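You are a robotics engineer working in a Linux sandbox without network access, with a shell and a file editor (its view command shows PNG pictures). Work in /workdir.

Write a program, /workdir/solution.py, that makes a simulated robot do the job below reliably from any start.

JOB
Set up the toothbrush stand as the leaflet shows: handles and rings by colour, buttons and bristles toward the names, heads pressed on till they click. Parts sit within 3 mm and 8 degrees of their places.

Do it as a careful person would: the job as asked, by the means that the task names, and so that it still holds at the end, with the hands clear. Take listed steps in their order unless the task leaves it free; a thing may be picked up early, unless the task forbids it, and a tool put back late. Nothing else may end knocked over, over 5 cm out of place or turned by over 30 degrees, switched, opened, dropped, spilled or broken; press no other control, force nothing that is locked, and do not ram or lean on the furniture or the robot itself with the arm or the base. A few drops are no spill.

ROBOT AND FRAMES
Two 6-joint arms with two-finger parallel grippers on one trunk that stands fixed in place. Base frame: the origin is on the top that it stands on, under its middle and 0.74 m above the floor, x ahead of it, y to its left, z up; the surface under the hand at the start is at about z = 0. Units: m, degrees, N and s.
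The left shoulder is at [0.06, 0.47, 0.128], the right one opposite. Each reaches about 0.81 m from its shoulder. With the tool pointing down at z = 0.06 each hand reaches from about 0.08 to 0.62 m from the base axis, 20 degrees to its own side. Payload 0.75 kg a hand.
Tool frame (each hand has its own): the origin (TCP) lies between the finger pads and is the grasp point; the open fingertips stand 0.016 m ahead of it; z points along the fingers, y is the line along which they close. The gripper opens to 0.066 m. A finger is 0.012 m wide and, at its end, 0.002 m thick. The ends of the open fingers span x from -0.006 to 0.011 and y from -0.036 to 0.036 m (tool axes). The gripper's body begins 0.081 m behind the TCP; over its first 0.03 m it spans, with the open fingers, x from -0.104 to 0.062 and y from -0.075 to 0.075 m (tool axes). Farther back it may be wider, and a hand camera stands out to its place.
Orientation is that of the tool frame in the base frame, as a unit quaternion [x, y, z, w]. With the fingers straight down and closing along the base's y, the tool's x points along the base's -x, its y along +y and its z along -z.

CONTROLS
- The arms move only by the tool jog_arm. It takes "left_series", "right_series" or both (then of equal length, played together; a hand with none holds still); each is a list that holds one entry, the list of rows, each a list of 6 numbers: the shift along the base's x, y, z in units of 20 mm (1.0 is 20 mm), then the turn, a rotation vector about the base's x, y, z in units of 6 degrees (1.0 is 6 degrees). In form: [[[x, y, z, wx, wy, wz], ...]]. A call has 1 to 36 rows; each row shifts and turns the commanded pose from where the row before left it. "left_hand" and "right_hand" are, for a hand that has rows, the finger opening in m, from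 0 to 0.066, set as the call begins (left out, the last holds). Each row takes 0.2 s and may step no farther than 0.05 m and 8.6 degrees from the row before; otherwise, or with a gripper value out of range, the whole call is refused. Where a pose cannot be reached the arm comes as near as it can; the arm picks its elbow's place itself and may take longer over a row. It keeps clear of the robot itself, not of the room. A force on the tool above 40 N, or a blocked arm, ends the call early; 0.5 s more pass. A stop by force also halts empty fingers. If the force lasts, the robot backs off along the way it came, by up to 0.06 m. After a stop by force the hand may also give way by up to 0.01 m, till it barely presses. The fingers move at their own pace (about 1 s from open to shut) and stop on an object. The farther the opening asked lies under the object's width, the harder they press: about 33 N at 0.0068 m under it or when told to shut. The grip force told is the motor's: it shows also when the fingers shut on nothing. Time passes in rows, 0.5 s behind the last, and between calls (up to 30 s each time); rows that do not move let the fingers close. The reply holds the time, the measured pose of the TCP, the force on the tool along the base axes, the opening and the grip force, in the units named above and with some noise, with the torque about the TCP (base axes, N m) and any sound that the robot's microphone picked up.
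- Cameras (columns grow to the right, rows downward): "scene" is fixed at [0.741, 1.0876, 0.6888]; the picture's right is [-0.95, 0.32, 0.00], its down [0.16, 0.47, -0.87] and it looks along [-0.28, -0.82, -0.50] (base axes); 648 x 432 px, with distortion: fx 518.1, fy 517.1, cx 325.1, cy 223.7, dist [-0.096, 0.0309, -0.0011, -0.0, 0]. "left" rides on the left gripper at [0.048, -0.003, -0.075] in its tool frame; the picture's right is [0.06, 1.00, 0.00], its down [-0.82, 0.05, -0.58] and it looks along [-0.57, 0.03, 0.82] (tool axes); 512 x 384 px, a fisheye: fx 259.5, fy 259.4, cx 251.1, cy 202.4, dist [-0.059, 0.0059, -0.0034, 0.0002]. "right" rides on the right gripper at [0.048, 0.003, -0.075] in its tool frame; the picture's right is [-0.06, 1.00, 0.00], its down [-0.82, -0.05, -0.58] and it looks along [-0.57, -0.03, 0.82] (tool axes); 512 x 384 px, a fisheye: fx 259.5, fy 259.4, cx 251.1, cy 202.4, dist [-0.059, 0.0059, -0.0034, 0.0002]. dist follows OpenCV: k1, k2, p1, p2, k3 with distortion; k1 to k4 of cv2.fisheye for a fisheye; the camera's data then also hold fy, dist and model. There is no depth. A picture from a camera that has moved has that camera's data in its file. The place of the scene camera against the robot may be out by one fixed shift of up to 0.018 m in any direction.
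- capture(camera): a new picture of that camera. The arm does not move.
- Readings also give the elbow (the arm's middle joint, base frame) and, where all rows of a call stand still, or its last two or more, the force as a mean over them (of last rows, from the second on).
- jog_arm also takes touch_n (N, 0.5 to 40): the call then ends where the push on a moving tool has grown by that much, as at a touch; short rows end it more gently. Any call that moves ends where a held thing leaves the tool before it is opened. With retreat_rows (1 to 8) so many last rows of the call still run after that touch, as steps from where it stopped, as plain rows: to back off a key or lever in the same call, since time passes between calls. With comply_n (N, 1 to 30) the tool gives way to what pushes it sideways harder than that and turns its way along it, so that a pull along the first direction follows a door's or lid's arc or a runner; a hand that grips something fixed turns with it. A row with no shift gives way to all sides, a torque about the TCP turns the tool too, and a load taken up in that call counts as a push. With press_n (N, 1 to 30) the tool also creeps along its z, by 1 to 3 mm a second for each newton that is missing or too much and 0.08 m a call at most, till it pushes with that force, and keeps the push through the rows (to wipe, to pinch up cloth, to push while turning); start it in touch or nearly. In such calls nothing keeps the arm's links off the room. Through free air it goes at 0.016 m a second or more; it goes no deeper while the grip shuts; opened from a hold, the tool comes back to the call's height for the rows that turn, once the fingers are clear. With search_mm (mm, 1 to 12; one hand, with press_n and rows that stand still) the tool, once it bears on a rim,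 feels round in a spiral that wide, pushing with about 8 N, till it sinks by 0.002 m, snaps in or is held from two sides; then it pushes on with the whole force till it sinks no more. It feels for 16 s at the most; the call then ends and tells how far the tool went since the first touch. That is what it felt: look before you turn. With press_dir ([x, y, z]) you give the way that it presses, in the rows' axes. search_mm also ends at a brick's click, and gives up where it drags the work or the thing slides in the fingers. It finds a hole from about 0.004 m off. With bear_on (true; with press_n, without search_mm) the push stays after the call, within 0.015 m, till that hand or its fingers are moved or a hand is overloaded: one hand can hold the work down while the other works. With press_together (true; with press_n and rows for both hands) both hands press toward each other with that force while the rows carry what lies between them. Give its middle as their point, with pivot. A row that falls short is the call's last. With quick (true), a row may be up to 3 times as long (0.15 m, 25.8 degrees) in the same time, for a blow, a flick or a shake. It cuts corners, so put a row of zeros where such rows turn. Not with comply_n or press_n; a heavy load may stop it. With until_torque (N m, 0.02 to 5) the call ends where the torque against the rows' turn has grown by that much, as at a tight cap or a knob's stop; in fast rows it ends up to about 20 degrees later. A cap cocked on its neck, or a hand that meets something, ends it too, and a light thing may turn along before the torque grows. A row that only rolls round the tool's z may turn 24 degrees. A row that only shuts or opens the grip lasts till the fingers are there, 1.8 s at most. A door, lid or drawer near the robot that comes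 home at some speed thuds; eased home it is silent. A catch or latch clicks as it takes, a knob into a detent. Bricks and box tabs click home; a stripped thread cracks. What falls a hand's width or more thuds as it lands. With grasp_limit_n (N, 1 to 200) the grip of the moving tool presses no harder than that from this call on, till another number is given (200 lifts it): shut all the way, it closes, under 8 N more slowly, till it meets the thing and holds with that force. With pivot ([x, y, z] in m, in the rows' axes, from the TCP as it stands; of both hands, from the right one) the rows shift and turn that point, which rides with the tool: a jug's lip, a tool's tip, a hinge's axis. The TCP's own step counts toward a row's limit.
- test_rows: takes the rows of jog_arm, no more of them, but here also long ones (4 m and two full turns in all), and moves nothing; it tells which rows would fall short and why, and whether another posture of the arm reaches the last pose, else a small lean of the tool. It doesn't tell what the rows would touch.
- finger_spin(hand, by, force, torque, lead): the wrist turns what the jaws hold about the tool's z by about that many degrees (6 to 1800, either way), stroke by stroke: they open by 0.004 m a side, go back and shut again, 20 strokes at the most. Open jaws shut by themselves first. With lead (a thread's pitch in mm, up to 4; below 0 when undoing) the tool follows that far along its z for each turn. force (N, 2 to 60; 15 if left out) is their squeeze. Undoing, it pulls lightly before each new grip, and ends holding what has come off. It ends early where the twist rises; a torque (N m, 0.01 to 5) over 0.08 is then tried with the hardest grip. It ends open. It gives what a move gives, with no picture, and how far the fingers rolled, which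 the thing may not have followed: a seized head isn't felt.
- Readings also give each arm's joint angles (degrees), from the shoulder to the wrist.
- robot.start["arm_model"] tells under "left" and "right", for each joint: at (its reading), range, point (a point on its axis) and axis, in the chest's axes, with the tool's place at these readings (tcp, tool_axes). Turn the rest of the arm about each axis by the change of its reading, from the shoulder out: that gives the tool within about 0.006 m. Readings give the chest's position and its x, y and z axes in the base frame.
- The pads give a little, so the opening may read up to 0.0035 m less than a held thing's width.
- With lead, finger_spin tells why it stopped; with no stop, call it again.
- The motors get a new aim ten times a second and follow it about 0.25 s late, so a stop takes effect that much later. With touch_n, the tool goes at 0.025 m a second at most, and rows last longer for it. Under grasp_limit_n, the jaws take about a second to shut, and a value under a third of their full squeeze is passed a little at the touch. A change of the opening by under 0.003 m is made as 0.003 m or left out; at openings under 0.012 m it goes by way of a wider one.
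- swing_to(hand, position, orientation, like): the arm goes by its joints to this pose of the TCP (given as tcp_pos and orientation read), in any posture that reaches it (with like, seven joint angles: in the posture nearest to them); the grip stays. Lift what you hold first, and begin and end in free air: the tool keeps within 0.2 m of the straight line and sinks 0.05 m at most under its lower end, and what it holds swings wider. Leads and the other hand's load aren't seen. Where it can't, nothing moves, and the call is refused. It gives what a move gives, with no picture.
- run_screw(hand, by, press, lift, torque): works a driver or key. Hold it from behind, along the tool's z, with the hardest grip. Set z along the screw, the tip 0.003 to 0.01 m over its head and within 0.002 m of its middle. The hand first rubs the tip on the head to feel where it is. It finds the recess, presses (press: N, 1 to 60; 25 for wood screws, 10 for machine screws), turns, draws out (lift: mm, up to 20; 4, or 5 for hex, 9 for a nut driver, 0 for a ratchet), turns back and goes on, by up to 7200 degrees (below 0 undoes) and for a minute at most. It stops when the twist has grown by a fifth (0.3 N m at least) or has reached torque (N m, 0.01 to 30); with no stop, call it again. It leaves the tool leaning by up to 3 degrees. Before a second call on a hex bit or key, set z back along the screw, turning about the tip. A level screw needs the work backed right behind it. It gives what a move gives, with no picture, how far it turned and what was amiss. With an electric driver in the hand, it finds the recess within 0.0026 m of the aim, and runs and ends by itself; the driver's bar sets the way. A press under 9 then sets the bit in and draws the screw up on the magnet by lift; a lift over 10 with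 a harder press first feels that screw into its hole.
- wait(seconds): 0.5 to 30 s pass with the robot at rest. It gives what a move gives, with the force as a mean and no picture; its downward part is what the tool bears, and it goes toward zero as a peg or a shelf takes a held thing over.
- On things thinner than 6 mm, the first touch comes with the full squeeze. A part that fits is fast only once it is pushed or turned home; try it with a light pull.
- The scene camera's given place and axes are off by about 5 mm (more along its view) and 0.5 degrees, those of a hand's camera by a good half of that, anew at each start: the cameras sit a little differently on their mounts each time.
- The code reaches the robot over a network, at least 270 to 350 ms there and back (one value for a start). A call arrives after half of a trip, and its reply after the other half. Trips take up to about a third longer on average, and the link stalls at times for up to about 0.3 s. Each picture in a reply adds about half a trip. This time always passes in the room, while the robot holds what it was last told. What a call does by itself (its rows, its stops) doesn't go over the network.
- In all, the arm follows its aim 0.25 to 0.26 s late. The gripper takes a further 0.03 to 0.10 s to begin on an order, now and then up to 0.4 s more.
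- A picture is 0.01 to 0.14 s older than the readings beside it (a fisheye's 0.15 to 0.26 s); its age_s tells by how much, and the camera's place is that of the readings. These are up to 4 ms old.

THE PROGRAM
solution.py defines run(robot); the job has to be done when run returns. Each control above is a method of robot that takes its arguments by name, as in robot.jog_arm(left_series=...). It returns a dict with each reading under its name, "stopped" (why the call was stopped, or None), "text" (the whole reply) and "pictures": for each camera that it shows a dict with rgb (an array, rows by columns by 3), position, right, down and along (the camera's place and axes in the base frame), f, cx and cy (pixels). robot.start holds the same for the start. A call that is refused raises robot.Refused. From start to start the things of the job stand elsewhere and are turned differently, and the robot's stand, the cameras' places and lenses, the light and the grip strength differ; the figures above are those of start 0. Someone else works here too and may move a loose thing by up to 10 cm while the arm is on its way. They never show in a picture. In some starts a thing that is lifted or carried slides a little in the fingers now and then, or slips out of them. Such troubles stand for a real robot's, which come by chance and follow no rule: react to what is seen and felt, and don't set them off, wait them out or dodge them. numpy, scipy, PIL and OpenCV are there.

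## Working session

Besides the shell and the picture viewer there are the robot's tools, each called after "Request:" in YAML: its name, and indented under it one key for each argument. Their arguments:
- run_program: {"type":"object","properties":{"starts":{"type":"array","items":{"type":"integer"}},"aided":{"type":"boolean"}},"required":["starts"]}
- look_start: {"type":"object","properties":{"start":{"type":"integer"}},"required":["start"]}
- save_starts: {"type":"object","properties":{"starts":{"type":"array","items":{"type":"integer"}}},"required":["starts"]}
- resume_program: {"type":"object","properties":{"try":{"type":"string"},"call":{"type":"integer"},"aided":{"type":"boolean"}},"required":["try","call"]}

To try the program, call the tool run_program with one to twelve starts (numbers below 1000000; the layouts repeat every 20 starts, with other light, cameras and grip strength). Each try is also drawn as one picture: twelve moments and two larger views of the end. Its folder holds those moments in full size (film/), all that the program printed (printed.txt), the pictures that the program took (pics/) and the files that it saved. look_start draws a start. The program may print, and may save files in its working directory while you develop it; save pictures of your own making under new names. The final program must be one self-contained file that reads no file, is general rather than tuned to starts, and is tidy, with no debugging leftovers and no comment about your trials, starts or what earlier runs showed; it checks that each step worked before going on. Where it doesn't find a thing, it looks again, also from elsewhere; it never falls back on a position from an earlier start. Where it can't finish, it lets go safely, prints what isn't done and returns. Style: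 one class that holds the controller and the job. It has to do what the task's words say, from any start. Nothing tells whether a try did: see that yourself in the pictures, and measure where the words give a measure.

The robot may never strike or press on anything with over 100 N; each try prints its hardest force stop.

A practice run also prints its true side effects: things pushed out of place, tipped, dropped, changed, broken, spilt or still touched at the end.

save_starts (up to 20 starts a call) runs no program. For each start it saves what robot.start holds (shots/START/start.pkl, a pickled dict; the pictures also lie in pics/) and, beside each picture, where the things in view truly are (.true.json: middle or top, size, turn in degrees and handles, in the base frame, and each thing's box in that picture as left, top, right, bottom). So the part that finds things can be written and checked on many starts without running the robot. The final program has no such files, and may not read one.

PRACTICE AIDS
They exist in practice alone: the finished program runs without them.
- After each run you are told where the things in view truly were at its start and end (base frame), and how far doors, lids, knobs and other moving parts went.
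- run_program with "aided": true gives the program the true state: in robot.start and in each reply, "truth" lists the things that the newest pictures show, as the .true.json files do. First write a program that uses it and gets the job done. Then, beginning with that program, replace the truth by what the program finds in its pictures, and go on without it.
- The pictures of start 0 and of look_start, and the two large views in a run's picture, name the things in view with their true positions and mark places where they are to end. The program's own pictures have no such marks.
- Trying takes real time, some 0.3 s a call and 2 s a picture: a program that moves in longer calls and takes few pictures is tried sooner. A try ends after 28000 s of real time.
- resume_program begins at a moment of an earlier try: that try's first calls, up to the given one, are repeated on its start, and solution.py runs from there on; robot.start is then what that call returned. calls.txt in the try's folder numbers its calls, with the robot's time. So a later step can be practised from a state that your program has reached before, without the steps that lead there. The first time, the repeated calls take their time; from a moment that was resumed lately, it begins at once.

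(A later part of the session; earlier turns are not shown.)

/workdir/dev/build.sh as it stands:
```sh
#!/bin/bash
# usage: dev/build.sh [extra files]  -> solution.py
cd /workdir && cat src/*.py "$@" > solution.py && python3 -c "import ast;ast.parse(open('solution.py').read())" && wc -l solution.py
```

```bash
cd /workdir; cat src/57_tracking.py src/60_planning.py
```

```text
    # ------------------------------------------------------------ keeping track of things

    def slides(self, view, part):
        """The likeliest new poses of a held part: turned about the line of the pads, and shifted along their faces."""
        slope = np.stack(np.gradient(cv2.GaussianBlur(view.image, (0, 0), 0.8), axis=(1, 0)), -1)
        across = np.linalg.norm(slope @ about(2, np.arange(8) * np.pi / 8)[:, :2, 0].T.astype(np.float32), axis=2)
        edges = ndimage.maximum_filter(np.clip((across - np.roll(across, 4, -1)) / 4, 0, 1), (3, 3, 1))
        free, tool = 1 - self.hidden_mask(view, part), self.tool(part.hand)
        axis = self.where(part)[:3, 2]
        slip = np.arange(0, SLIP[part.kind], 0.0006)
        down, aside = np.stack(np.meshgrid(np.r_[slip, -slip[1:]], np.arange(-2, 3) * 0.002)).reshape(2, -1)
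        shifts, pivot = np.outer(down, axis) + np.outer(aside, np.cross(axis, tool[:3, 1])), PAD - [0, 0, 0.005]
        found = []
        for angle in np.arange(-45, 46, 1.5) * DEG:
            T = tool @ pose(pivot, about(1, angle)) @ pose(-pivot) @ part.T
            eye = carry(inverse(T), view.T[:3, 3])
            points, along = outline(part.kind, eye, 4 * np.linalg.norm(eye) / view.focal[0])[:2]
            du, dv = (project(view, carry(T, points + 1e-4 * along)) - project(view, carry(T, points))).T
            ways = np.round(np.arctan2(du, -dv) * 8 / np.pi).astype(int) % 8
            uv = project(view, carry(T, points) + shifts[:, None])
            u, v = np.moveaxis(np.round(uv).astype(int).clip(0, np.array(free.shape[::-1]) - 1), -1, 0)
            score = (edges[v, u, ways] * free[v, u]).sum(1) / (free[v, u].sum(1) + 0.2 * len(points) + 1)
            score -= 0.1 * np.abs(angle) + 0.04 * np.abs(down) / SLIP[part.kind] + 20 * np.abs(aside)
            found.append((score.max(), shifted(T, shifts[score.argmax()])))
        return [T for _, T in sorted(found, key=lambda one: -one[0])[:12:2]]

    def find_in_hand(self, view, part):
        """Tells whether a held part has slid between the pads, and notes where to."""
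        tool, here, own = self.tool(part.hand), self.where(part), view.name == part.hand
        vague = own and part.kind == 'head'

        def fitted(T, prior):
            fit = self.fit(view, part, T, prior)
            if not fit:
                return 0, T
            T = nudged(T, fit.nudge)
            telling, turned = 0.1 + (fit.normals[:, 1] * own) ** 2 + (not own), np.linalg.norm(np.cross(T[:3, 2], here[:3, 2]))
            return telling @ fit.good / (telling.sum() + 2) - (0.8 if vague else 0.15) * min(turned, 0.15), T

        unmoved = fitted(here, self.seeming_doubt(view, part))[0]
        part.slid = (unmoved, 0)  # DEV
        if unmoved > (0.45 if vague else 0.7 if own else 0.8) or not (own or unmoved):
            return False
        free = np.kron(np.eye(2), tool[:3, :3]) * SLIDE_IN_HAND
        quality, T = max((fitted(T, free @ free.T) for T in [here] + self.slides(view, part)), key=lambda one: one[0])
        part.slid = (unmoved, quality)  # DEV
        if quality < max(unmoved + (0.18 if own else 0.1), 0.55):
            return False
        part.T, part.unsure = inverse(tool) @ T, True
        self.loosen(part, SLIDE_IN_HAND)
        fit = self.fit(view, part, T, self.seeming_doubt(view, part))
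        return bool(fit) and self.absorb(view, part, fit)

    def view_from_side(self, part, *wanted):
        """Has the other hand look at a held part that may have slid: its own hand sees poorly how it leans."""
        if not part.unsure:
            return
        hand, views, fitted = OTHER[part.hand], [], 0
        points = np.tile(carry(self.where(part), np.linspace(0.05, 1, 5)[:, None] * LENGTH[part.kind] * UP), (2, 1))
        normals = unit(np.repeat([1, -1], 5)[:, None] * self.tool(part.hand)[:3, 1] + 0.3 * UP)
        self.loosen(part, SLIDE_UNSEEN)
        for attempt in range(5):
            before = part.T
            view = self.look(hand, points, (0.14, 0.25 + 0.07 * attempt), views=views, skip=[part],
                             normals=normals if attempt < 3 else None)
            if view:
                views.append(view)
                self.track(view, part, *wanted)
                fitted += part.verdict == FITTED
                settled = np.linalg.norm(gap(before, part.T)[:3]) < 0.0025 and not by_stem(part.kind, inverse(part.T))
                if part.verdict == FITTED and (settled or fitted > 1):
                    break
        part.unsure = False
        self.park(hand)

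    def measure(self, view, thing):
        """Observes a thing; if the view does not fit, tries whether it has slid a little."""
        if thing.hand:
            return FITTED if self.find_in_hand(view, thing) else self.observe(view, thing)
        verdict = self.observe(view, thing)
        if verdict in (FITTED, HIDDEN) or thing.kind == 'leaflet':
            return verdict
        kept = self.covariance.copy(), thing.steady
        for scale in SLACK_IN_STAND.get(thing.kind, (1, 3)) if thing.base is self.stand else (1, 3):
            self.loosen(thing, scale * (SLIDE_IN_SEAT if thing.base and thing.kind != 'ring' else SLIDE_ON_TABLE))
            if self.observe(view, thing, 0.72) == FITTED:
                return FITTED
        self.covariance, thing.steady = kept
        return verdict

    def track(self, view, *wanted):
        """Measures the wanted things and all else that a view shows close by; raises a setback if one is gone."""
        eye = view.T[:3, 3]
        far = [np.linalg.norm(self.where(thing)[:3, 3] - eye) / (0.3 if thing.kind in PROFILES else 0.6) for thing in self.things]
        rank = [(thing.hand != view.name, bool(thing.hand), thing.kind not in SLABS, self.is_worn(thing), thing not in wanted, d)
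                for thing, d in zip(self.things, far)]
        for i in sorted(range(len(rank)), key=rank.__getitem__):
            thing = self.things[i]
            thing.verdict = HIDDEN
            if thing.lost or any(base.lost or base.hand for base in self.bases(thing)) or (far[i] > 1 and thing not in wanted):
                continue
            if thing.hand == view.name and thing.kind == 'head' and not thing.unsure:
                continue
            urgent = thing in wanted or thing.hand or thing.kind in SLABS
            thing.verdict = (self.see_ring if self.is_worn(thing) else self.measure if urgent else self.observe)(view, thing)
            thing.fits += thing.verdict == FITTED
            if thing.verdict == FITTED or (thing.hand and thing.verdict != GONE):
                self.see_facing(view, thing)
            if thing.verdict == GONE and not thing.clicked:
                thing.missed += 3 if thing in wanted and not thing.hand and not self.is_worn(thing) else 1
                thing.unsure = True
            elif thing.verdict == FITTED or (thing.verdict == THERE and not thing.hand):
                thing.missed, thing.excused = 0, False
            if thing.missed > 2 and not thing.hand:
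                thing.lost = view.veto = True
        if view.veto:
            self.views = [kept for kept in self.views if kept.veto]
            raise Setback('something is not where it was')

    @staticmethod
    def is_worn(thing):
        return thing.kind == 'ring' and thing.base is thing.holder

    def see_facing(self, view, thing):
        if thing.kind in FACED and tilt_of(self.where(thing)) < 15 * DEG:
            (self.see_button if thing.kind == 'handle' else self.see_bristles)(view, thing)

    def check(self, hand, *wanted):
        self.track(self.capture(hand), *wanted)

    def features(self, thing):
        """Points of a thing that a view of it should show."""
        if thing.kind == 'stand':
            return carry(thing.T, np.c_[HOLE_X, np.zeros(5), np.full(5, 0.034)])
        if thing.kind in SLABS:
            return carry(thing.T, box_corners(SLABS[thing.kind] * [0.5, 0.5, 1])[1::2] + 0.004 * UP)
        if self.is_worn(thing):
            return self.features(thing.holder)
        return carry(thing.T, np.array([0.35, 0.7, 1.0])[:, None] * LENGTH[thing.kind] * UP)

    def facing_features(self, part):
        """Points and normals of the places where a part may show which way it faces."""
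        if part.kind == 'head':
            return carry(part.T, [[0, 0, 0.092], [0, 0, 0.094]]), np.array([UP, UP])
        angles = np.zeros(1) if part.facing else np.arange(0, 360, 45) * DEG
        radial = np.c_[np.sin(angles), -np.cos(angles), 0 * angles]
        return carry(part.T, 0.017 * radial + BUTTON_Z * UP), unit(radial + 0.35 * UP) @ part.T[:3, :3].T

    def hands_for(self, point):
        return sorted(HANDS, key=lambda hand: abs(np.linalg.norm(point - SHOULDER[hand]) - 0.35))

    def study(self, part):
        """Looks at a part from close by, till two views agree on where it is and which way it faces."""
        views, hands = [], self.hands_for(part.T[:3, 3])
        worn, seated = self.is_worn(part), part.base is part.holder
        unsettled = part.kind == 'ring' and not worn
        for attempt in range(12):
            facing = part.kind in FACED and tilt_of(part.T) < 15 * DEG and part.facing < 2 + seated
            if part.fits > (not worn) and not facing and not unsettled:
                return
            points, normals = self.facing_features(part) if facing and attempt % 4 < 3 else (self.features(part), None)
            view = self.look(hands[attempt // 4 % 2], points, (0.12, 0.2 + 0.01 * attempt), views=views, normals=normals,
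                             skip=self.riders(part.holder if worn else part) * (normals is None))
            if view is None:
                continue
            views.append(view)
            self.track(view, part, *[part.holder] * worn)
            if len(views) % 3 == 2 and not seated and (unsettled or part.fits < len(views) / 3):
                unsettled = False
                if not self.find(part, views):
                    raise Setback(f'the {part.name} is not where it seemed to be')
                part.fits = sum(self.observe(seen, part) == FITTED for seen in views)
            if facing and part.kind == 'head' and not part.facing and len(views) > 1:
                self.face_head(views, part)
        part.fits += seated and not part.missed and part.holder is not self.stand
        if not part.fits:
            part.lost = True
            raise Setback(f'the {part.name} cannot be made out')

    def confirm(self, thing):
        """Looks whether a thing is still where it was."""
        views = []
        for hand in np.repeat(self.hands_for(thing.T[:3, 3]), 2):
            view = self.look(str(hand), self.features(thing), (0.2, 0.38), views=views)
            if view:
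                views.append(view)
                self.track(view, thing)
                if thing.verdict == FITTED:
                    return
        thing.lost = True

    def locate(self):
        """Looks for what is lost: first at what it sat on, then round where it was last, then all over the table."""
        for thing in self.things:
            if thing.lost and thing.base and not thing.excused and not self.bases(thing)[-1].lost:
                thing.excused = True
                self.confirm(self.bases(thing)[-1])
        for attempt in range(10):
            lost = [thing for thing in self.things if thing.lost and thing not in self.given_up]
            if lost and self.views:
                lowest_lost = [thing for thing in lost if not any(base in lost for base in self.bases(thing))]
                self.find_all(lowest_lost, self.views, 0.02 * attempt)
                lost = [thing for thing in lost if thing.lost]
            self.ceiling = max([HEIGHTS[thing.kind] for thing in lost], default=0)
            if not lost:
                return
            last, points = lost[0].T[:3, 3], self.table_points(0.04)
            close = np.linalg.norm((points - last)[:, :2], axis=1) < 0.1 + 0.04 * attempt
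            points = points[close] if attempt < 6 and last[2] > -0.5 and close.any() else self.table_points(0.07)
            for hand in self.hands_for(last)[:1 + (attempt > 1)]:
                view = self.look(hand, points, (0.22, 0.4) if attempt < 4 else (0.3, 0.55), views=self.views)
                if view and not self.stand.lost:
                    self.observe(view, self.stand)
            if attempt == 2:
                self.capture('scene')
        self.given_up += lost
        self.ceiling = 0

    def survey(self):
        """Lifts the hands, looks the table over from above, and sets both arms by the stand."""
        for hand in HANDS:
            self.fingers(hand, OPEN)
            self.rise(hand, HEIGHTS['leaflet'] + 0.05)
        for hand in HANDS:
            self.park(hand)
            self.fit_fingers(self.capture(hand))
            self.arms[hand].blues, self.views = [], []
        self.find_table([self.capture('scene')])
        for attempt in range(6):
            place, score = max((self.search(self.stand, [view]) for view in self.views), key=lambda found: found[1])
            points = self.table_points(0.06)
            points = points[(np.abs(points[:, 1]) < 0.5) & (points[:, 0] > -0.1)]
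            if score > FOUND['stand']:
                points = np.vstack([points[np.abs(points[:, 0] - place[0, 3]) < 0.3],
                                    carry(place, np.linspace([-0.16, 0, 0.035], [0.16, 0, 0.035], 40))])
            for hand in HANDS:
                for _ in range(1 if attempt else 3):
                    view = self.look(hand, points, (0.35, 0.6), views=[view for view in self.views if view.name == hand])
                    if view:
                        self.fit_fingers(view)
            agreed = [view.name for view in self.find_stand(self.views)]
            if all(hand in agreed for hand in HANDS):
                break
        if self.stand.lost:
            raise Setback('the stand cannot be found')
        self.find_table(self.views)
        self.locate()
        heads = [head for head in self.heads if head.base is self.board]
        if sum(carry(inverse(self.board.T), head.T[:3, 3])[0] for head in heads) < 0:
            self.spin(self.board, np.pi, 0)
        for head in heads:
            self.spin(head, yaw_of(self.board.T) - yaw_of(head.T), 10 * DEG)

    def calibrate(self, hand):
        """Looks at the stand from several sides, which tells what is wrong in the arm's readings."""
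        self.locate()
        views = []
        for _ in range(4):
            view = self.look(hand, self.features(self.stand), (0.16, 0.3), views=views)
            if view:
                views.append(view)
                self.fit_fingers(view)
                self.track(view, self.stand)

    # ------------------------------------------------------------ choosing the hand, the grip and the way

    def goal(self, part):
        """The pose in which a part sits in its place; buttons and bristles face as the stand does."""
        T = part.holder.T @ pose(part.seat)
        return T @ upright((0, 0, 0), yaw_of(self.stand.T) - yaw_of(T) + self.twist(part) / 2)

    @staticmethod
    def twist(part):
        """How far a head that has clicked is turned against its handle; the two then turn as one."""
        return wrap(yaw_of(part.rest if part.hand else part.T) - yaw_of(part.holder.T)) if part.clicked else 0.0

    def offset(self, part):
        """Where a part is against its goal: aside, above, its lean and its turn."""
        T = inverse(self.goal(part)) @ self.where(part)
        return np.hypot(T[0, 3], T[1, 3]), T[2, 3], tilt_of(T), yaw_of(T) * (part.kind in FACED)

    def engaged(self, part, slack=0.004):
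        """Whether a part is in its hole or on its shaft."""
        aside, above, lean, _ = self.offset(part)
        return part.clicked or (aside < slack and above < ENTRY[part.kind] - 0.004 and lean < 12 * DEG)

    def is_fast(self, part):
        """Whether a head is so far on its shaft that the handle would come along if it were lifted."""
        return part.clicked or (part.kind == 'head' and self.engaged(part) and self.offset(part)[1] > -0.002)

    def room_at(self, hand, part, q, opening):
        """The clearance of postures in which a hand works on a part; right over its handle, that does not count."""
        away = np.linalg.norm(forward(hand, q)[..., :2, 3] - part.holder.T[:2, 3], axis=-1).max()
        over = part.holder is not self.stand and away < 0.02
        return self.clearance(hand, q, opening, skip=[part] + (self.riders(part.holder) if over else []), grasping=True)

    def merit(self, hand, part, tools, lenience=0.0, most=np.inf):
        """How well a hand can work on a part at these tool poses: up to 1.5, and -9 where it cannot.

        In each row of poses only so many of those within reach are weighed.
        """
        flat = tools.reshape(-1, 4, 4)
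        q, above = backward(hand, flat), backward(hand, shifted(flat, HOVER * UP))
        lenience = max(lenience, 3 * DEG * (part.hand == hand or self.setbacks > 2))
        ease = np.minimum(self.ease(hand, q), self.ease(hand, above)) + lenience
        merit = np.full(len(flat), -9.0)
        reached = np.atleast_1d(((ease > 0) & (np.abs(q - above).max(1) < 35 * DEG)).reshape(tools.shape[:-2]))
        reached = np.flatnonzero(reached & (reached.cumsum(-1) <= most))
        for chosen in np.array_split(reached, len(reached) // 400 + 1) if len(reached) else ():
            room = self.room_at(hand, part, np.vstack([q[chosen], above[chosen]]), OPENINGS[part.kind]).reshape(2, -1).min(0)
            good = (np.clip(room / 0.015, 0, 1) + np.clip(ease[chosen] / (24 * DEG), 0.05, 0.5)) * np.clip(room / 0.005, 0.2, 1)
            merit[chosen] = np.where(room > (-0.001 if lenience else 0.001), good, -9)
        return merit.reshape(tools.shape[:-2])

    def goal_merit(self, hand, part, G):
        """For each grasp: the merit of bringing the part to its goal with it, and that goal."""
        goals = self.goal(part) @ SPINS[:1 if part.kind in FACED else None]
        merit = self.merit(hand, part, goals[:, None] @ G)
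        return merit.max(0), goals[merit.argmax(0)]

    def spots(self, part, hand, n=400):
        """Free places on the table where a hand may put a part down for a new grip, and how cramped each is.

        Half of them lie round the best place that has been found so far.
        """
        points, goal = self.table_points(0.01, 0.06) * [1, 1, 0.5], self.goal(part)[:3, 3]
        reach = {one: np.linalg.norm(points - SHOULDER[one], axis=1) for one in HANDS}
        room = self.distances(hand, points, [part], 0) - PROFILES[part.kind][:, 0].max() - 0.015
        cramped = np.clip(1 - room / 0.06, 0, 1) + 0.5 * ~self.on_table(points, 0.12) + 1.5 * (points[:, 0] < 0.15)
        liking = np.exp(-cramped - np.linalg.norm(points - goal, axis=1) / 0.15) * (0.1 + (reach[self.hands_for(goal)[0]] < 0.66))
        liking *= (room > 0) & (reach[hand] < 0.74) & (np.minimum(*reach.values()) > 0.2)
        chosen, yaws = self.random.choice(len(points), n, p=liking / liking.sum()), self.random.uniform(-np.pi, np.pi, n)
        if part.relay is not None:
            liking *= np.exp(-np.linalg.norm(points - part.relay[:3, 3], axis=1) / 0.012)
            chosen[::2] = self.random.choice(len(points), n // 2, p=liking / liking.sum())
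            yaws[::2] = self.random.normal(yaw_of(part.relay), 18 * DEG, n // 2)
        return upright(points[chosen] * [1, 1, 0], yaws), cramped[chosen]

    def onward_merit(self, part, spots):
        """For each spot: the merit of the best way to bring the part from there to its goal."""
        G, _, against = grasps(part.kind, np.eye(4))
        best = np.full(len(spots), -9.0)
        for hand in HANDS:
            there = self.goal_merit(hand, part, G)[0]
            chosen = np.argsort(against - there + self.random.uniform(0, 0.5, len(G)))[:np.clip((there > 0).sum(), 1, 200)]
            merit = np.minimum(self.merit(hand, part, spots[:, None] @ G[chosen], most=12), there[chosen])
            best = np.maximum(best, (merit - against[chosen]).max(1))
        return best

    def starts(self, part):
        """The ways in which a part may be held, hand by hand."""
        if part.hand:
            return [Record(hand=part.hand, T=part.T, G=inverse(part.T)[None], width=[None], against=np.zeros(1), merit=np.ones(1))]
        found = []
        for T in [part.T] + [part.T @ RING_FLIPPED] * int(part.kind == 'ring' and tilt_of(part.T) > 70 * DEG):
            G, width, against = grasps(part.kind, T)
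            for hand in HANDS:
                merit = self.merit(hand, part, T @ G)
                ok = (merit > 0) & (not self.arms[hand].load)
                if ok.any():
                    found.append(Record(hand=hand, T=T, G=G[ok], width=width[ok], against=against[ok], merit=merit[ok]))
        return found

    @staticmethod
    def new_plan(start, i, worth, target, seated, final):
        return Record(worth=worth, hand=start.hand, T=start.T, G=start.G[i], width=start.width[i], target=target,
                      seated=seated, final=final)

    def direct_plan(self, part, start, whim=0.0):
        merit, goals = self.goal_merit(start.hand, part, start.G)
        worth = np.sort([merit, start.merit], 0).T @ [0.8, 0.2] - start.against + whim * self.random.random(len(merit))
        return self.new_plan(start, worth.argmax(), worth.max(), goals[worth.argmax()], True, True)

    def relay_plan(self, part, start, whim, to_goal):
        """The best way to leave a part for a new grip: on the table, or a handle in its hole and turned any way."""
        order = np.argsort(start.against - start.merit + self.random.uniform(0, 0.1 + whim, len(start.G)))
        chosen = order[np.sort(np.unique(start.G[order, 2].round(3), axis=0, return_index=True)[1])]
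        G, (spots, cramped) = start.G[chosen], self.spots(part, start.hand)
        seats = self.goal(part) @ SPINS[:None if to_goal and part.kind == 'handle' else 0]
        spots, cramped = np.vstack([spots, seats]), np.r_[cramped, np.full(len(seats), 0.5)]
        seated = np.arange(len(spots)) >= len(spots) - len(seats)
        targets = spots[:, None] @ leaning(part.kind, G)
        worth = np.minimum(self.merit(start.hand, part, targets @ G, most=8), start.merit[chosen]) - start.against[chosen]
        # A head that is held low on its stem stands poorly by itself.
        worth -= 0.6 * by_stem(part.kind, G)
        picked = np.arange(len(spots)), worth.argmax(1)
        kept = np.argsort(-np.minimum(worth[picked], 0.3) - 0.3 * seated + self.random.uniform(0, 0.3, len(spots)))[:150]
        total = np.minimum(worth[picked][kept], np.maximum(self.onward_merit(part, spots[kept]), -2)) - 0.4 * cramped[kept]
        i = kept[total.argmax()]
        return self.new_plan(start, chosen[picked[1][i]], total.max() - 0.3, targets[picked][i], seated[i], False)

    def turning_plan(self, part, start):
        """The best way to lay a lying part down anew, so turned that it can then be taken and stood up."""
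        rest = part.rest if part.hand else start.T
        spots, cramped = self.spots(part, start.hand)
        middle = carry(rest, LENGTH[part.kind] / 2 * UP)
        targets = spots @ shifted(rest, [-middle[0], -middle[1], -lowest(part.kind, rest)])
        G = grasps(part.kind, rest)[0]
        # With these grips, from above, the camera is on top and the hand slants down once the part stands.
        G = G[((rest @ G)[:, 2, 2] < 0) & (G[:, 2, 0] < -0.8) & (G[:, 2, 2] < -0.2)]
        onward = np.max([self.merit(hand, part, targets[:, None] @ G).min(1) for hand in HANDS], 0)
        worth = np.minimum(self.merit(start.hand, part, targets[:, None] @ start.G, most=4), start.merit) - start.against
        free = self.distances(start.hand, carry(targets, PART_BALLS[part.kind][:, :3]), [part], 0) - PART_BALLS[part.kind][:, 3]
        worth += (np.minimum(onward - 1.5, 0) - 0.4 * cramped - 9 * (free.min(1) < 0.015))[:, None]
        i, k = np.unravel_index(worth.argmax(), worth.shape)
        return self.new_plan(start, k, worth[i, k], targets[i], False, False)

    def plan(self, part, whim=0.0, to_goal=True):
        """The best next move of a part: to its goal, or to where another grip gets it there.

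        whim adds chance to the choice, so that what has failed is not simply done again.
        """
        starts = self.starts(part)
        plans = [self.direct_plan(part, start, whim) for start in starts if to_goal and self.is_known(part)]
        for start in [] if self.is_fast(part) else starts * 5:
            if any(plan.worth > (0 if part.hand and plan.final else 0.3) for plan in plans if plan.final or start is starts[0]):
                break
            plans.append(self.relay_plan(part, start, whim, to_goal and self.is_seen(part)))
            part.relay = max(plans, key=lambda plan: plan.worth - 9 * plan.seated).target
        plans = [plan for plan in plans if plan.worth > -4]
        if not plans and is_lying(part.rest if part.hand else part.T):
            plans = [self.turning_plan(part, start) for start in starts]
        best = max(plans, key=lambda plan: plan.worth, default=None)
        if not best or best.worth < -4:
            raise Setback(f'no way to handle the {part.name}')
        return best

    def rakes(self, hand, part, n=3000):
        """The best push of a cramped part toward free room: its worth, the tool's first pose and the push."""
        random, balls = self.random, self.balls_of(part)
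        ways, met = about(2, random.uniform(-np.pi, np.pi, n))[..., 0], random.choice(balls, n)
        tips = (met[:, :3] - ways * (met[:, 3:] + 0.01)) * [1, 1, 0] + (lowest(part.kind, part.T) + 0.005) * UP
        R = hand_axes(random.uniform(-np.pi, np.pi, n), random.uniform(-20, 40, n) * DEG)
        tools = pose(tips - R @ PAD, R)
        q = np.array([backward(hand, shifted(tools, d)) for d in (HOVER * UP, 0, RAKE / 2 * ways, RAKE * ways)])
        trailing = (R[..., 2] * ways).sum(1) < 0.1
        ok = np.flatnonzero(trailing & (self.ease(hand, q).min(0) > 0))[:400]
        if not len(ok):
            return -1, None, None
        room = np.min([self.clearance(hand, one[ok], 0, skip=[part] * (k > 1), grasping=True) for k, one in enumerate(q)], 0)
        moved = balls[:, :3] + np.multiply.outer([0.01, RAKE - 0.01], ways[ok])[:, :, None]
        free = (self.distances(hand, moved, [part], 0) - balls[:, 3]).min(2)
        sure = (room > 0.002) & (free[0] > -0.002) & self.on_table(moved[1], 0.05).all(1)
        worth = np.where(sure, 0.01 + free[1] + 2 * np.minimum(room, 0.006), -1)
        return worth.max(), tools[ok[worth.argmax()]], RAKE * ways[ok[worth.argmax()]]

    def pair_heads(self, handles):
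        """Gives each loose head that one of these handles to which it is brought most easily."""
        loose = [head for head in self.heads if head.base is not head.holder]
        free = [head.holder for head in loose]
        worth = np.zeros((len(loose), len(free)))
        for row, head in zip(worth, loose):
            starts = [] if head.lost else self.starts(head)
            by_relay = max([(start.merit - start.against).max() for start in starts], default=0) - 1
            for k, head.holder in enumerate(free):
                row[k] = max([self.direct_plan(head, start).worth for start in starts] + [by_relay])
        for i, k in zip(*linear_sum_assignment(worth, maximize=True)):
            loose[i].holder = free[k]
        self.heads.sort(key=lambda head: handles.index(head.holder))
```

```bash
cd /workdir; cat dev/final.sh; dev/final.sh; wc solution.py; grep -n "DEV\|open(\|pickle" solution.py | head; python -c "import ast,sys; ast.parse(open('/workdir/solution.py').read())"; cp solution.py dev/fallback_v2.py
```

```text
#!/bin/bash
# clean build -> solution.py
cd /workdir && cat src/*.py | grep -v '# DEV$' > solution.py && python3 -c "import ast;ast.parse(open('solution.py').read())" && wc -l solution.py
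2658 solution.py
  2658  18017 144592 solution.py
```

```bash
cd /workdir; dev/build.sh dev/aid.py dev/trace.py; cat dev/aid.py | head -80; wc -l solution.py; df -h /workdir | tail -1; du -sh runs
```

```text
2806 solution.py


# ================= development only =================
import pickle, sys, time
np.set_printoptions(precision=4, suppress=True, linewidth=170)
class Tap:
    def __init__(s, robot):
        s.r = robot; s.start = robot.start; s.Refused = robot.Refused; s.log = []; s.truth = {}; s.note(robot.start); s.tag = ''
        if len(s.start.get('pictures') or {}) < 3:
            s.start = dict(robot.wait(seconds=.5)); s.start['pictures'] = {}; s.start['truth'] = []
            for c in ('scene', 'left', 'right'):
                r = robot.capture(camera=c); s.start['pictures'][c] = r['pictures'][c]
                s.start['truth'] += [t for t in r.get('truth', []) if not any(o['name'] == t['name'] and o['centre'] == t['centre'] for o in s.start['truth'])]
    def note(s, r):
        s.last_truth = r.get('truth', [])
    def __getattr__(s, name):
        def f(**kw):
            r = getattr(s.r, name)(**kw); s.log.append((name, kw, {k: v for k, v in r.items() if k != 'pictures'}, s.tag))
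            if 'truth' in r: s.note(r)
            if name == 'capture': s.picture = r['pictures'][kw['camera']]
            if name == 'jog_arm':
                extra = [l for l in r['text'].split('\n') if not l.startswith(('clock', 'left_', 'right_', 'chest', 'left joints allow', 'right joints allow', 'stops so far', 'hardest press'))]
                if extra: LOG('   TEXT', len(s.log), extra)
            return r
        return f
_logf = open('trace.txt', 'w')
def LOG(*a):
    print(*a, file=_logf, flush=True)
KIND = {'stand': 'stand', 'handle block': 'block', 'peg board': 'board', 'leaflet': 'leaflet', 'brush handle': 'handle', 'marker ring': 'ring', 'brush head': 'head', 'rinse cup': 'cup'}
def kind_of(t):
    return next((v for k, v in KIND.items() if t['name'].endswith(k)), None)
def from_truth(job, truth):
    for t in truth:
        k = kind_of(t)
        if not k: continue
        c = np.array(t['centre']); c[2] = t['foot_top_z'][0]; T = upright(c, t['yaw'] * DEG)
        if k == 'head': T = T @ pose([0, 0.0025, 0])
        job.reset(job.new_thing(k, t['name'].split()[0] if k in ('handle', 'ring') else None), T, [.0005, .0005, .0001, .001, .001, .006])
    kinds = [t.kind for t in job.things]
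    if 'block' not in kinds:
        H = [t for t in job.things if t.kind == 'handle']; P = np.array([t.T[:3, 3] for t in H]); d = np.linalg.svd(P - P.mean(0))[2][0]
        job.reset(job.new_thing('block'), upright(P.mean(0) * [1, 1, 0], np.arctan2(d[1], d[0]) + np.pi / 2), [.002] * 6)
    if 'board' not in kinds:
        H = [t for t in job.things if t.kind == 'head']; P = np.array([t.T[:3, 3] for t in H])
        job.reset(job.new_thing('board'), upright(P.mean(0) * [1, 1, 0], yaw_of(H[0].T)) @ pose([-0.028, 0, 0]), [.002] * 6)
def tr(job, name, near=None):
    L = [t for t in job.robot.last_truth if name in t['name']]
    if near is not None: L = sorted(L, key=lambda t: np.linalg.norm(np.array(t['centre']) - near))[:1]
    return [(t['centre'], t['yaw'], t['tilt'], t['foot_top_z']) for t in L]
MM = np.array([1e3, 1e3, 1e3, 57.3, 57.3, 57.3])
2806 solution.py
/dev/vda        252G  6.8G   75G   9% /
5.1G	runs
```

Request:
run_program:
  starts: [189,193,206,207,209,210,213,214]
  aided: true

```text
start 189: the program ran to its end; ended at 2807 s after 920 calls; force stops 0; side effects: none; picture: runs/042_start189/film.png
truly, at the start (base frame, m): toothbrush stand middle [0.412, -0.074, 0.015], turned 122.0 degrees; teal brush handle middle [0.336, -0.421, 0.08], turned 77.0 degrees; teal marker ring middle [0.475, 0.147, 0.016], turned 25.0 degrees; blue brush handle middle [0.456, -0.419, 0.08], turned 100.0 degrees; blue marker ring middle [0.135, 0.119, 0.004], turned -113.0 degrees; pink brush handle middle [0.276, -0.421, 0.08], turned 85.0 degrees; pink marker ring middle [0.544, 0.134, 0.016], turned -92.0 degrees; yellow brush handle middle [0.396, -0.42, 0.08], turned 107.0 degrees; yellow marker ring middle [0.363, 0.158, 0.016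], turned -91.0 degrees; green rinse cup middle [0.249, 0.264, 0.038], turned 31.0 degrees; fresh brush head middle [0.52, 0.196, 0.052], turned 91.0 degrees; fresh brush head middle [0.46, 0.194, 0.052], turned 91.0 degrees; fresh brush head middle [0.4, 0.193, 0.052], turned 91.0 degrees; fresh brush head middle [0.34, 0.191, 0.052], turned 91.0 degrees; leaflet middle [0.171, -0.138, 0.133], turned 92.0 degrees; peg board middle [0.429, 0.166, 0.014], turned 91.0 degrees
truly, at the end (base frame, m): toothbrush stand middle [0.412, -0.074, 0.015], turned 122.0 degrees; teal brush handle middle [0.479, -0.179, 0.084], turned 123.0 degrees; teal marker ring middle [0.479, -0.179, 0.132], turned 136.0 degrees; blue brush handle middle [0.449, -0.134, 0.084], turned 125.0 degrees; blue marker ring middle [0.449, -0.133, 0.132], turned -144.0 degrees; pink brush handle middle [0.42, -0.086, 0.084], turned 122.0 degrees; pink marker ring middle [0.42, -0.085, 0.132], turned 174.0 degrees; yellow brush handle middle [0.391, -0.04, 0.084], turned 123.0 degrees; yellow marker ring middle [0.391, -0.04, 0.132], turned 97.0 degrees; green rinse cup middle [0.352, 0.021, 0.048], turned -138.0 degrees; fresh brush head middle [0.481, -0.178, 0.178], turned 123.0 degrees; fresh brush head middle [0.451, -0.132, 0.178], turned 123.0 degrees; fresh brush head middle [0.422, -0.085, 0.178], turned 122.0 degrees; fresh brush head middle [0.393, -0.039, 0.178], turned 124.0 degrees; handle block middle [0.365, -0.42, 0.012], turned 91.0 degrees
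920 262 2234s []

start 193: the program ran to its end; ended at 2677 s after 899 calls; force stops 0; side effects: none; picture: runs/042_start193/film.png
truly, at the start (base frame, m): toothbrush stand middle [0.45, -0.105, 0.015], turned 101.0 degrees; teal brush handle middle [0.399, -0.346, 0.08], turned 59.0 degrees; teal marker ring middle [0.484, 0.166, 0.016], turned -27.0 degrees; blue brush handle middle [0.513, -0.383, 0.08], turned 82.0 degrees; blue marker ring middle [0.326, 0.135, 0.004], turned 161.0 degrees; pink brush handle middle [0.341, -0.328, 0.08], turned 67.0 degrees; pink marker ring middle [0.541, 0.112, 0.004], turned -30.0 degrees; yellow brush handle middle [0.456, -0.365, 0.08], turned 89.0 degrees; yellow marker ring middle [0.458, 0.213, 0.016], turned -20.0 degrees; green rinse cup middle [0.411, 0.357, 0.038], turned -34.0 degrees; fresh brush head middle [0.56, 0.248, 0.052], turned 92.0 degrees; fresh brush head middle [0.5, 0.246, 0.052], turned 92.0 degrees; fresh brush head middle [0.44, 0.244, 0.052], turned 92.0 degrees; fresh brush head middle [0.38, 0.241, 0.052], turned 92.0 degrees; leaflet middle [0.187, -0.032, 0.133], turned 91.0 degrees; blue clamp collar middle [0.38, 0.95, 0.012], turned 90.0 degrees
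truly, at the end (base frame, m): toothbrush stand middle [0.45, -0.105, 0.015], turned 101.0 degrees; teal brush handle middle [0.473, -0.228, 0.084], turned 101.0 degrees; teal marker ring middle [0.473, -0.228, 0.132], turned 34.0 degrees; blue brush handle middle [0.463, -0.174, 0.084], turned 100.0 degrees; blue marker ring middle [0.463, -0.174, 0.132], turned 42.0 degrees; pink brush handle middle [0.453, -0.119, 0.084], turned 99.0 degrees; pink marker ring middle [0.454, -0.119, 0.132], turned -101.0 degrees; yellow brush handle middle [0.442, -0.066, 0.084], turned 97.0 degrees; yellow marker ring middle [0.441, -0.066, 0.132], turned 175.0 degrees; green rinse cup middle [0.429, 0.006, 0.048], turned -63.0 degrees; fresh brush head middle [0.475, -0.227, 0.178], turned 100.0 degrees; fresh brush head middle [0.465, -0.174, 0.178], turned 100.0 degrees; fresh brush head middle [0.455, -0.119, 0.178], turned 101.0 degrees; fresh brush head middle [0.444, -0.066, 0.178], turned 101.0 degrees
899 262 2062s []

start 206: the program ran to its end; ended at 1972 s after 683 calls; force stops 0; side effects: none; picture: runs/042_start206/film.png
truly, at the start (base frame, m): toothbrush stand middle [0.218, -0.054, 0.015], turned -56.0 degrees; teal brush handle middle [0.088, -0.316, 0.08], turned 51.0 degrees; teal marker ring middle [0.185, 0.173, 0.016], turned 138.0 degrees; blue brush handle middle [0.197, -0.367, 0.08], turned 74.0 degrees; pink brush handle middle [0.034, -0.291, 0.08], turned 59.0 degrees; pink marker ring middle [0.277, 0.142, 0.004], turned -165.0 degrees; yellow brush handle middle [0.143, -0.342, 0.08], turned 81.0 degrees; yellow marker ring middle [0.103, 0.201, 0.016], turned 51.0 degrees; green rinse cup middle [0.122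, 0.326, 0.038], turned -179.0 degrees; fresh brush head middle [0.224, 0.241, 0.052], turned 90.0 degrees; fresh brush head middle [0.164, 0.241, 0.052], turned 90.0 degrees; fresh brush head middle [0.104, 0.24, 0.052], turned 90.0 degrees; fresh brush head middle [0.044, 0.24, 0.052], turned 90.0 degrees; peg board middle [0.132, 0.213, 0.014], turned 90.0 degrees; handle block middle [0.115, -0.329, 0.012], turned 65.0 degrees
truly, at the end (base frame, m): toothbrush stand middle [0.218, -0.054, 0.015], turned -56.0 degrees; teal brush handle middle [0.149, 0.049, 0.084], turned -60.0 degrees; teal marker ring middle [0.149, 0.049, 0.132], turned -110.0 degrees; blue brush handle middle [0.179, 0.003, 0.084], turned -56.0 degrees; blue marker ring middle [0.179, 0.003, 0.132], turned -44.0 degrees; pink brush handle middle [0.21, -0.041, 0.084], turned -54.0 degrees; pink marker ring middle [0.21, -0.042, 0.132], turned -34.0 degrees; yellow brush handle middle [0.24, -0.088, 0.084], turned -55.0 degrees; yellow marker ring middle [0.241, -0.088, 0.132], turned -63.0 degrees; green rinse cup middle [0.281, -0.148, 0.048], turned -167.0 degrees; fresh brush head middle [0.239, -0.09, 0.178], turned -53.0 degrees; fresh brush head middle [0.177, 0.002, 0.178], turned -57.0 degrees; fresh brush head middle [0.147, 0.048, 0.178], turned -57.0 degrees; fresh brush head middle [0.208, -0.042, 0.178], turned -54.0 degrees
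683 192 1638s []

start 207: the program ran to its end; ended at 2033 s after 708 calls; force stops 0; side effects: none; picture: runs/042_start207/film.png
truly, at the start (base frame, m): toothbrush stand middle [0.134, 0.035, 0.015], turned -91.0 degrees; teal brush handle middle [0.193, 0.306, 0.08], turned -84.0 degrees; teal marker ring middle [0.052, -0.133, 0.004], turned 143.0 degrees; blue brush handle middle [0.08, 0.265, 0.08], turned -61.0 degrees; blue marker ring middle [0.219, -0.246, 0.016], turned 8.0 degrees; pink brush handle middle [0.249, 0.327, 0.08], turned -76.0 degrees; pink marker ring middle [0.032, -0.181, 0.004], turned 70.0 degrees; yellow brush handle middle [0.137, 0.286, 0.08], turned -54.0 degrees; yellow marker ring middle [0.183, -0.201, 0.016], turned -114.0 degrees; green rinse cup middle [0.207, -0.378, 0.038], turned -54.0 degrees; fresh brush head middle [0.058, -0.283, 0.052], turned -90.0 degrees; fresh brush head middle [0.118, -0.283, 0.052], turned -90.0 degrees; fresh brush head middle [0.178, -0.283, 0.052], turned -90.0 degrees; fresh brush head middle [0.238, -0.283, 0.052], turned -90.0 degrees; peg board middle [0.15, -0.255, 0.014], turned -90.0 degrees; handle block middle [0.165, 0.296, 0.012], turned -70.0 degrees
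truly, at the end (base frame, m): toothbrush stand middle [0.134, 0.035, 0.015], turned -91.0 degrees; teal brush handle middle [0.136, 0.16, 0.084], turned -90.0 degrees; teal marker ring middle [0.135, 0.16, 0.132], turned -18.0 degrees; blue brush handle middle [0.136, 0.105, 0.084], turned -87.0 degrees; blue marker ring middle [0.136, 0.104, 0.132], turned 140.0 degrees; pink brush handle middle [0.135, 0.05, 0.084], turned -93.0 degrees; pink marker ring middle [0.135, 0.05, 0.132], turned 170.0 degrees; yellow brush handle middle [0.133, -0.004, 0.084], turned -93.0 degrees; yellow marker ring middle [0.133, -0.005, 0.132], turned -69.0 degrees; green rinse cup middle [0.132, -0.076, 0.048], turned -157.0 degrees; fresh brush head middle [0.133, 0.105, 0.178], turned -91.0 degrees; fresh brush head middle [0.131, -0.004, 0.178], turned -91.0 degrees; fresh brush head middle [0.133, 0.05, 0.178], turned -93.0 degrees; fresh brush head middle [0.133, 0.16, 0.178], turned -91.0 degrees
708 195 1629s []

start 209: the program ran to its end; ended at 2984 s after 955 calls; force stops 0; side effects: none; picture: runs/042_start209/film.png
truly, at the start (base frame, m): toothbrush stand middle [0.412, -0.074, 0.015], turned 122.0 degrees; teal brush handle middle [0.336, -0.421, 0.08], turned 77.0 degrees; teal marker ring middle [0.475, 0.147, 0.016], turned 25.0 degrees; blue brush handle middle [0.456, -0.419, 0.08], turned 100.0 degrees; blue marker ring middle [0.135, 0.119, 0.004], turned -113.0 degrees; pink brush handle middle [0.276, -0.421, 0.08], turned 85.0 degrees; pink marker ring middle [0.544, 0.134, 0.016], turned -92.0 degrees; yellow brush handle middle [0.396, -0.42, 0.08], turned 107.0 degrees; yellow marker ring middle [0.363, 0.158,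 0.016], turned -91.0 degrees; green rinse cup middle [0.249, 0.264, 0.038], turned 31.0 degrees; fresh brush head middle [0.52, 0.196, 0.052], turned 91.0 degrees; fresh brush head middle [0.46, 0.194, 0.052], turned 91.0 degrees; fresh brush head middle [0.4, 0.193, 0.052], turned 91.0 degrees; fresh brush head middle [0.34, 0.191, 0.052], turned 91.0 degrees; leaflet middle [0.171, -0.138, 0.133], turned 92.0 degrees; peg board middle [0.429, 0.166, 0.014], turned 91.0 degrees
truly, at the end (base frame, m): toothbrush stand middle [0.407, -0.146, 0.015], turned 123.0 degrees; teal brush handle middle [0.473, -0.251, 0.084], turned 121.0 degrees; teal marker ring middle [0.474, -0.251, 0.132], turned 10.0 degrees; blue brush handle middle [0.444, -0.205, 0.084], turned 124.0 degrees; blue marker ring middle [0.445, -0.205, 0.132], turned 25.0 degrees; pink brush handle middle [0.415, -0.159, 0.084], turned 125.0 degrees; pink marker ring middle [0.415, -0.159, 0.132], turned 175.0 degrees; yellow brush handle middle [0.385, -0.113, 0.084], turned 124.0 degrees; yellow marker ring middle [0.385, -0.113, 0.132], turned 116.0 degrees; green rinse cup middle [0.346, -0.052, 0.048], turned -152.0 degrees; fresh brush head middle [0.446, -0.204, 0.178], turned 124.0 degrees; fresh brush head middle [0.417, -0.158, 0.178], turned 122.0 degrees; fresh brush head middle [0.387, -0.112, 0.178], turned 122.0 degrees; fresh brush head middle [0.475, -0.25, 0.178], turned 123.0 degrees; handle block middle [0.363, -0.421, 0.012], turned 91.0 degrees
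955 274 2387s ['something is not where it was']

start 210: the program ran to its end; ended at 2091 s after 718 calls; force stops 0; side effects: none; picture: runs/042_start210/film.png
truly, at the start (base frame, m): toothbrush stand middle [0.399, 0.021, 0.015], turned 75.0 degrees; teal brush handle middle [0.416, -0.254, 0.08], turned 72.0 degrees; teal marker ring middle [0.538, 0.298, 0.016], turned 92.0 degrees; blue brush handle middle [0.535, -0.262, 0.08], turned 95.0 degrees; blue marker ring middle [0.241, 0.17, 0.004], turned 94.0 degrees; pink brush handle middle [0.356, -0.249, 0.08], turned 80.0 degrees; pink marker ring middle [0.577, 0.292, 0.016], turned 59.0 degrees; yellow brush handle middle [0.475, -0.258, 0.08], turned 102.0 degrees; yellow marker ring middle [0.527, 0.144, 0.004], turned -164.0 degrees; green rinse cup middle [0.48, 0.495, 0.038], turned 28.0 degrees; fresh brush head middle [0.599, 0.355, 0.052], turned 92.0 degrees; fresh brush head middle [0.539, 0.353, 0.052], turned 92.0 degrees; fresh brush head middle [0.479, 0.352, 0.052], turned 92.0 degrees; fresh brush head middle [0.419, 0.35, 0.052], turned 92.0 degrees; leaflet middle [0.182, -0.077, 0.133], turned 96.0 degrees; peg board middle [0.508, 0.324, 0.014], turned 92.0 degrees
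truly, at the end (base frame, m): toothbrush stand middle [0.399, 0.021, 0.015], turned 75.0 degrees; teal brush handle middle [0.366, -0.099, 0.084], turned 75.0 degrees; teal marker ring middle [0.366, -0.1, 0.132], turned 32.0 degrees; blue brush handle middle [0.381, -0.047, 0.084], turned 74.0 degrees; blue marker ring middle [0.381, -0.047, 0.132], turned 114.0 degrees; pink brush handle middle [0.395, 0.006, 0.084], turned 72.0 degrees; pink marker ring middle [0.395, 0.006, 0.132], turned -85.0 degrees; yellow brush handle middle [0.409, 0.059, 0.084], turned 70.0 degrees; yellow marker ring middle [0.408, 0.06, 0.132], turned 166.0 degrees; green rinse cup middle [0.428, 0.128, 0.048], turned 84.0 degrees; fresh brush head middle [0.383, -0.048, 0.178], turned 76.0 degrees; fresh brush head middle [0.411, 0.059, 0.178], turned 74.0 degrees; fresh brush head middle [0.397, 0.005, 0.178], turned 71.0 degrees; fresh brush head middle [0.368, -0.1, 0.178], turned 74.0 degrees
718 208 1746s ['something is not where it was']

start 213: the program ran to its end; ended at 2508 s after 856 calls; force stops 0; side effects: none; picture: runs/042_start213/film.png
truly, at the start (base frame, m): toothbrush stand middle [0.45, -0.105, 0.015], turned 101.0 degrees; teal brush handle middle [0.399, -0.346, 0.08], turned 59.0 degrees; teal marker ring middle [0.484, 0.166, 0.016], turned -27.0 degrees; blue brush handle middle [0.513, -0.382, 0.08], turned 82.0 degrees; blue marker ring middle [0.326, 0.136, 0.004], turned 161.0 degrees; pink brush handle middle [0.342, -0.328, 0.08], turned 67.0 degrees; pink marker ring middle [0.541, 0.112, 0.004], turned -30.0 degrees; yellow brush handle middle [0.456, -0.364, 0.08], turned 89.0 degrees; yellow marker ring middle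 [0.458, 0.213, 0.016], turned -20.0 degrees; green rinse cup middle [0.411, 0.358, 0.038], turned -34.0 degrees; fresh brush head middle [0.56, 0.249, 0.052], turned 92.0 degrees; fresh brush head middle [0.5, 0.246, 0.052], turned 92.0 degrees; fresh brush head middle [0.44, 0.244, 0.052], turned 92.0 degrees; fresh brush head middle [0.38, 0.241, 0.052], turned 92.0 degrees; leaflet middle [0.187, -0.032, 0.133], turned 91.0 degrees; peg board middle [0.469, 0.217, 0.014], turned 92.0 degrees
truly, at the end (base frame, m): toothbrush stand middle [0.45, -0.105, 0.015], turned 101.0 degrees; teal brush handle middle [0.473, -0.227, 0.084], turned 98.0 degrees; teal marker ring middle [0.473, -0.228, 0.132], turned -102.0 degrees; blue brush handle middle [0.462, -0.174, 0.084], turned 100.0 degrees; blue marker ring middle [0.463, -0.175, 0.132], turned 48.0 degrees; pink brush handle middle [0.452, -0.12, 0.084], turned 100.0 degrees; pink marker ring middle [0.452, -0.12, 0.132], turned -122.0 degrees; yellow brush handle middle [0.442, -0.066, 0.084], turned 97.0 degrees; yellow marker ring middle [0.442, -0.067, 0.132], turned -142.0 degrees; green rinse cup middle [0.429, 0.005, 0.048], turned -95.0 degrees; fresh brush head middle [0.475, -0.227, 0.178], turned 100.0 degrees; fresh brush head middle [0.464, -0.174, 0.178], turned 102.0 degrees; fresh brush head middle [0.455, -0.12, 0.178], turned 99.0 degrees; fresh brush head middle [0.444, -0.066, 0.178], turned 100.0 degrees
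856 246 2032s []

start 214: the program ran to its end; ended at 2394 s after 843 calls; force stops 0; side effects: none; picture: runs/042_start214/film.png
truly, at the start (base frame, m): toothbrush stand middle [0.387, -0.092, 0.015], turned 66.0 degrees; teal brush handle middle [0.468, -0.352, 0.08], turned 84.0 degrees; teal marker ring middle [0.501, 0.136, 0.016], turned 69.0 degrees; blue brush handle middle [0.586, -0.336, 0.08], turned 107.0 degrees; blue marker ring middle [0.397, 0.118, 0.016], turned -134.0 degrees; pink brush handle middle [0.408, -0.359, 0.08], turned 92.0 degrees; pink marker ring middle [0.62, 0.047, 0.004], turned 5.0 degrees; yellow brush handle middle [0.527, -0.344, 0.08], turned 114.0 degrees; yellow marker ring middle [0.453, 0.135, 0.016], turned -165.0 degrees; green rinse cup middle [0.394, 0.329, 0.038], turned -74.0 degrees; fresh brush head middle [0.532, 0.216, 0.052], turned 100.0 degrees; fresh brush head middle [0.473, 0.206, 0.052], turned 100.0 degrees; fresh brush head middle [0.414, 0.196, 0.052], turned 100.0 degrees; fresh brush head middle [0.355, 0.186, 0.052], turned 100.0 degrees; leaflet middle [0.165, 0.008, 0.133], turned 88.0 degrees; peg board middle [0.446, 0.173, 0.014], turned 100.0 degrees
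truly, at the end (base frame, m): toothbrush stand middle [0.387, -0.092, 0.015], turned 66.0 degrees; teal brush handle middle [0.335, -0.207, 0.084], turned 65.0 degrees; teal marker ring middle [0.335, -0.206, 0.132], turned 37.0 degrees; blue brush handle middle [0.358, -0.156, 0.084], turned 65.0 degrees; blue marker ring middle [0.358, -0.155, 0.132], turned 122.0 degrees; pink brush handle middle [0.381, -0.106, 0.084], turned 65.0 degrees; pink marker ring middle [0.381, -0.107, 0.132], turned -16.0 degrees; yellow brush handle middle [0.403, -0.056, 0.084], turned 64.0 degrees; yellow marker ring middle [0.403, -0.057, 0.132], turned 74.0 degrees; green rinse cup middle [0.433, 0.01, 0.048], turned 117.0 degrees; fresh brush head middle [0.337, -0.208, 0.178], turned 67.0 degrees; fresh brush head middle [0.383, -0.107, 0.178], turned 67.0 degrees; fresh brush head middle [0.36, -0.157, 0.178], turned 67.0 degrees; fresh brush head middle [0.405, -0.057, 0.178], turned 67.0 degrees
843 250 1931s []
```

```bash
cd /workdir; for r in runs/042_start*; do echo $r; grep -c "" $r/trace.txt; grep -n "SETBACK\|TEXT" $r/trace.txt | cut -c1-150 | grep -v "click" | head -8; done; dev/final.sh
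```

```text
runs/042_start189
646
399:   TEXT 556 ['heard: snap']
455:   TEXT 641 ['heard: snap']
512:   TEXT 723 ['heard: snap']
574:   TEXT 812 ['heard: snap']
runs/042_start193
657
421:   TEXT 553 ['heard: snap']
475:   TEXT 628 ['heard: snap']
534:   TEXT 719 ['heard: snap']
593:   TEXT 804 ['heard: snap']
runs/042_start206
531
340:   TEXT 438 ['heard: snap']
378:   TEXT 483 ['heard: snap']
418:   TEXT 534 ['heard: snap']
459:   TEXT 586 ['heard: snap']
runs/042_start207
533
324:   TEXT 422 ['heard: snap']
362:   TEXT 471 ['heard: snap']
418:   TEXT 550 ['heard: snap']
481:   TEXT 643 ['heard: snap']
runs/042_start209
663
37:SETBACK 27 something is not where it was
419:   TEXT 591 ['heard: snap']
477:   TEXT 671 ['heard: snap']
533:   TEXT 753 ['heard: snap']
589:   TEXT 828 ['heard: snap']
runs/042_start210
554
331:   TEXT 422 ['heard: snap']
379:   TEXT 489 ['heard: snap']
418:   TEXT 537 ['heard: snap']
466:   TEXT 601 ['heard: snap']
482:SETBACK 612 something is not where it was
runs/042_start213
613
358:   TEXT 482 ['heard: snap']
422:   TEXT 577 ['heard: snap']
484:   TEXT 680 ['heard: snap']
543:   TEXT 759 ['heard: snap']
runs/042_start214
637
400:   TEXT 518 ['heard: snap']
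463:   TEXT 613 ['heard: snap']
520:   TEXT 698 ['heard: snap']
579:   TEXT 780 ['heard: snap']
2658 solution.py
```

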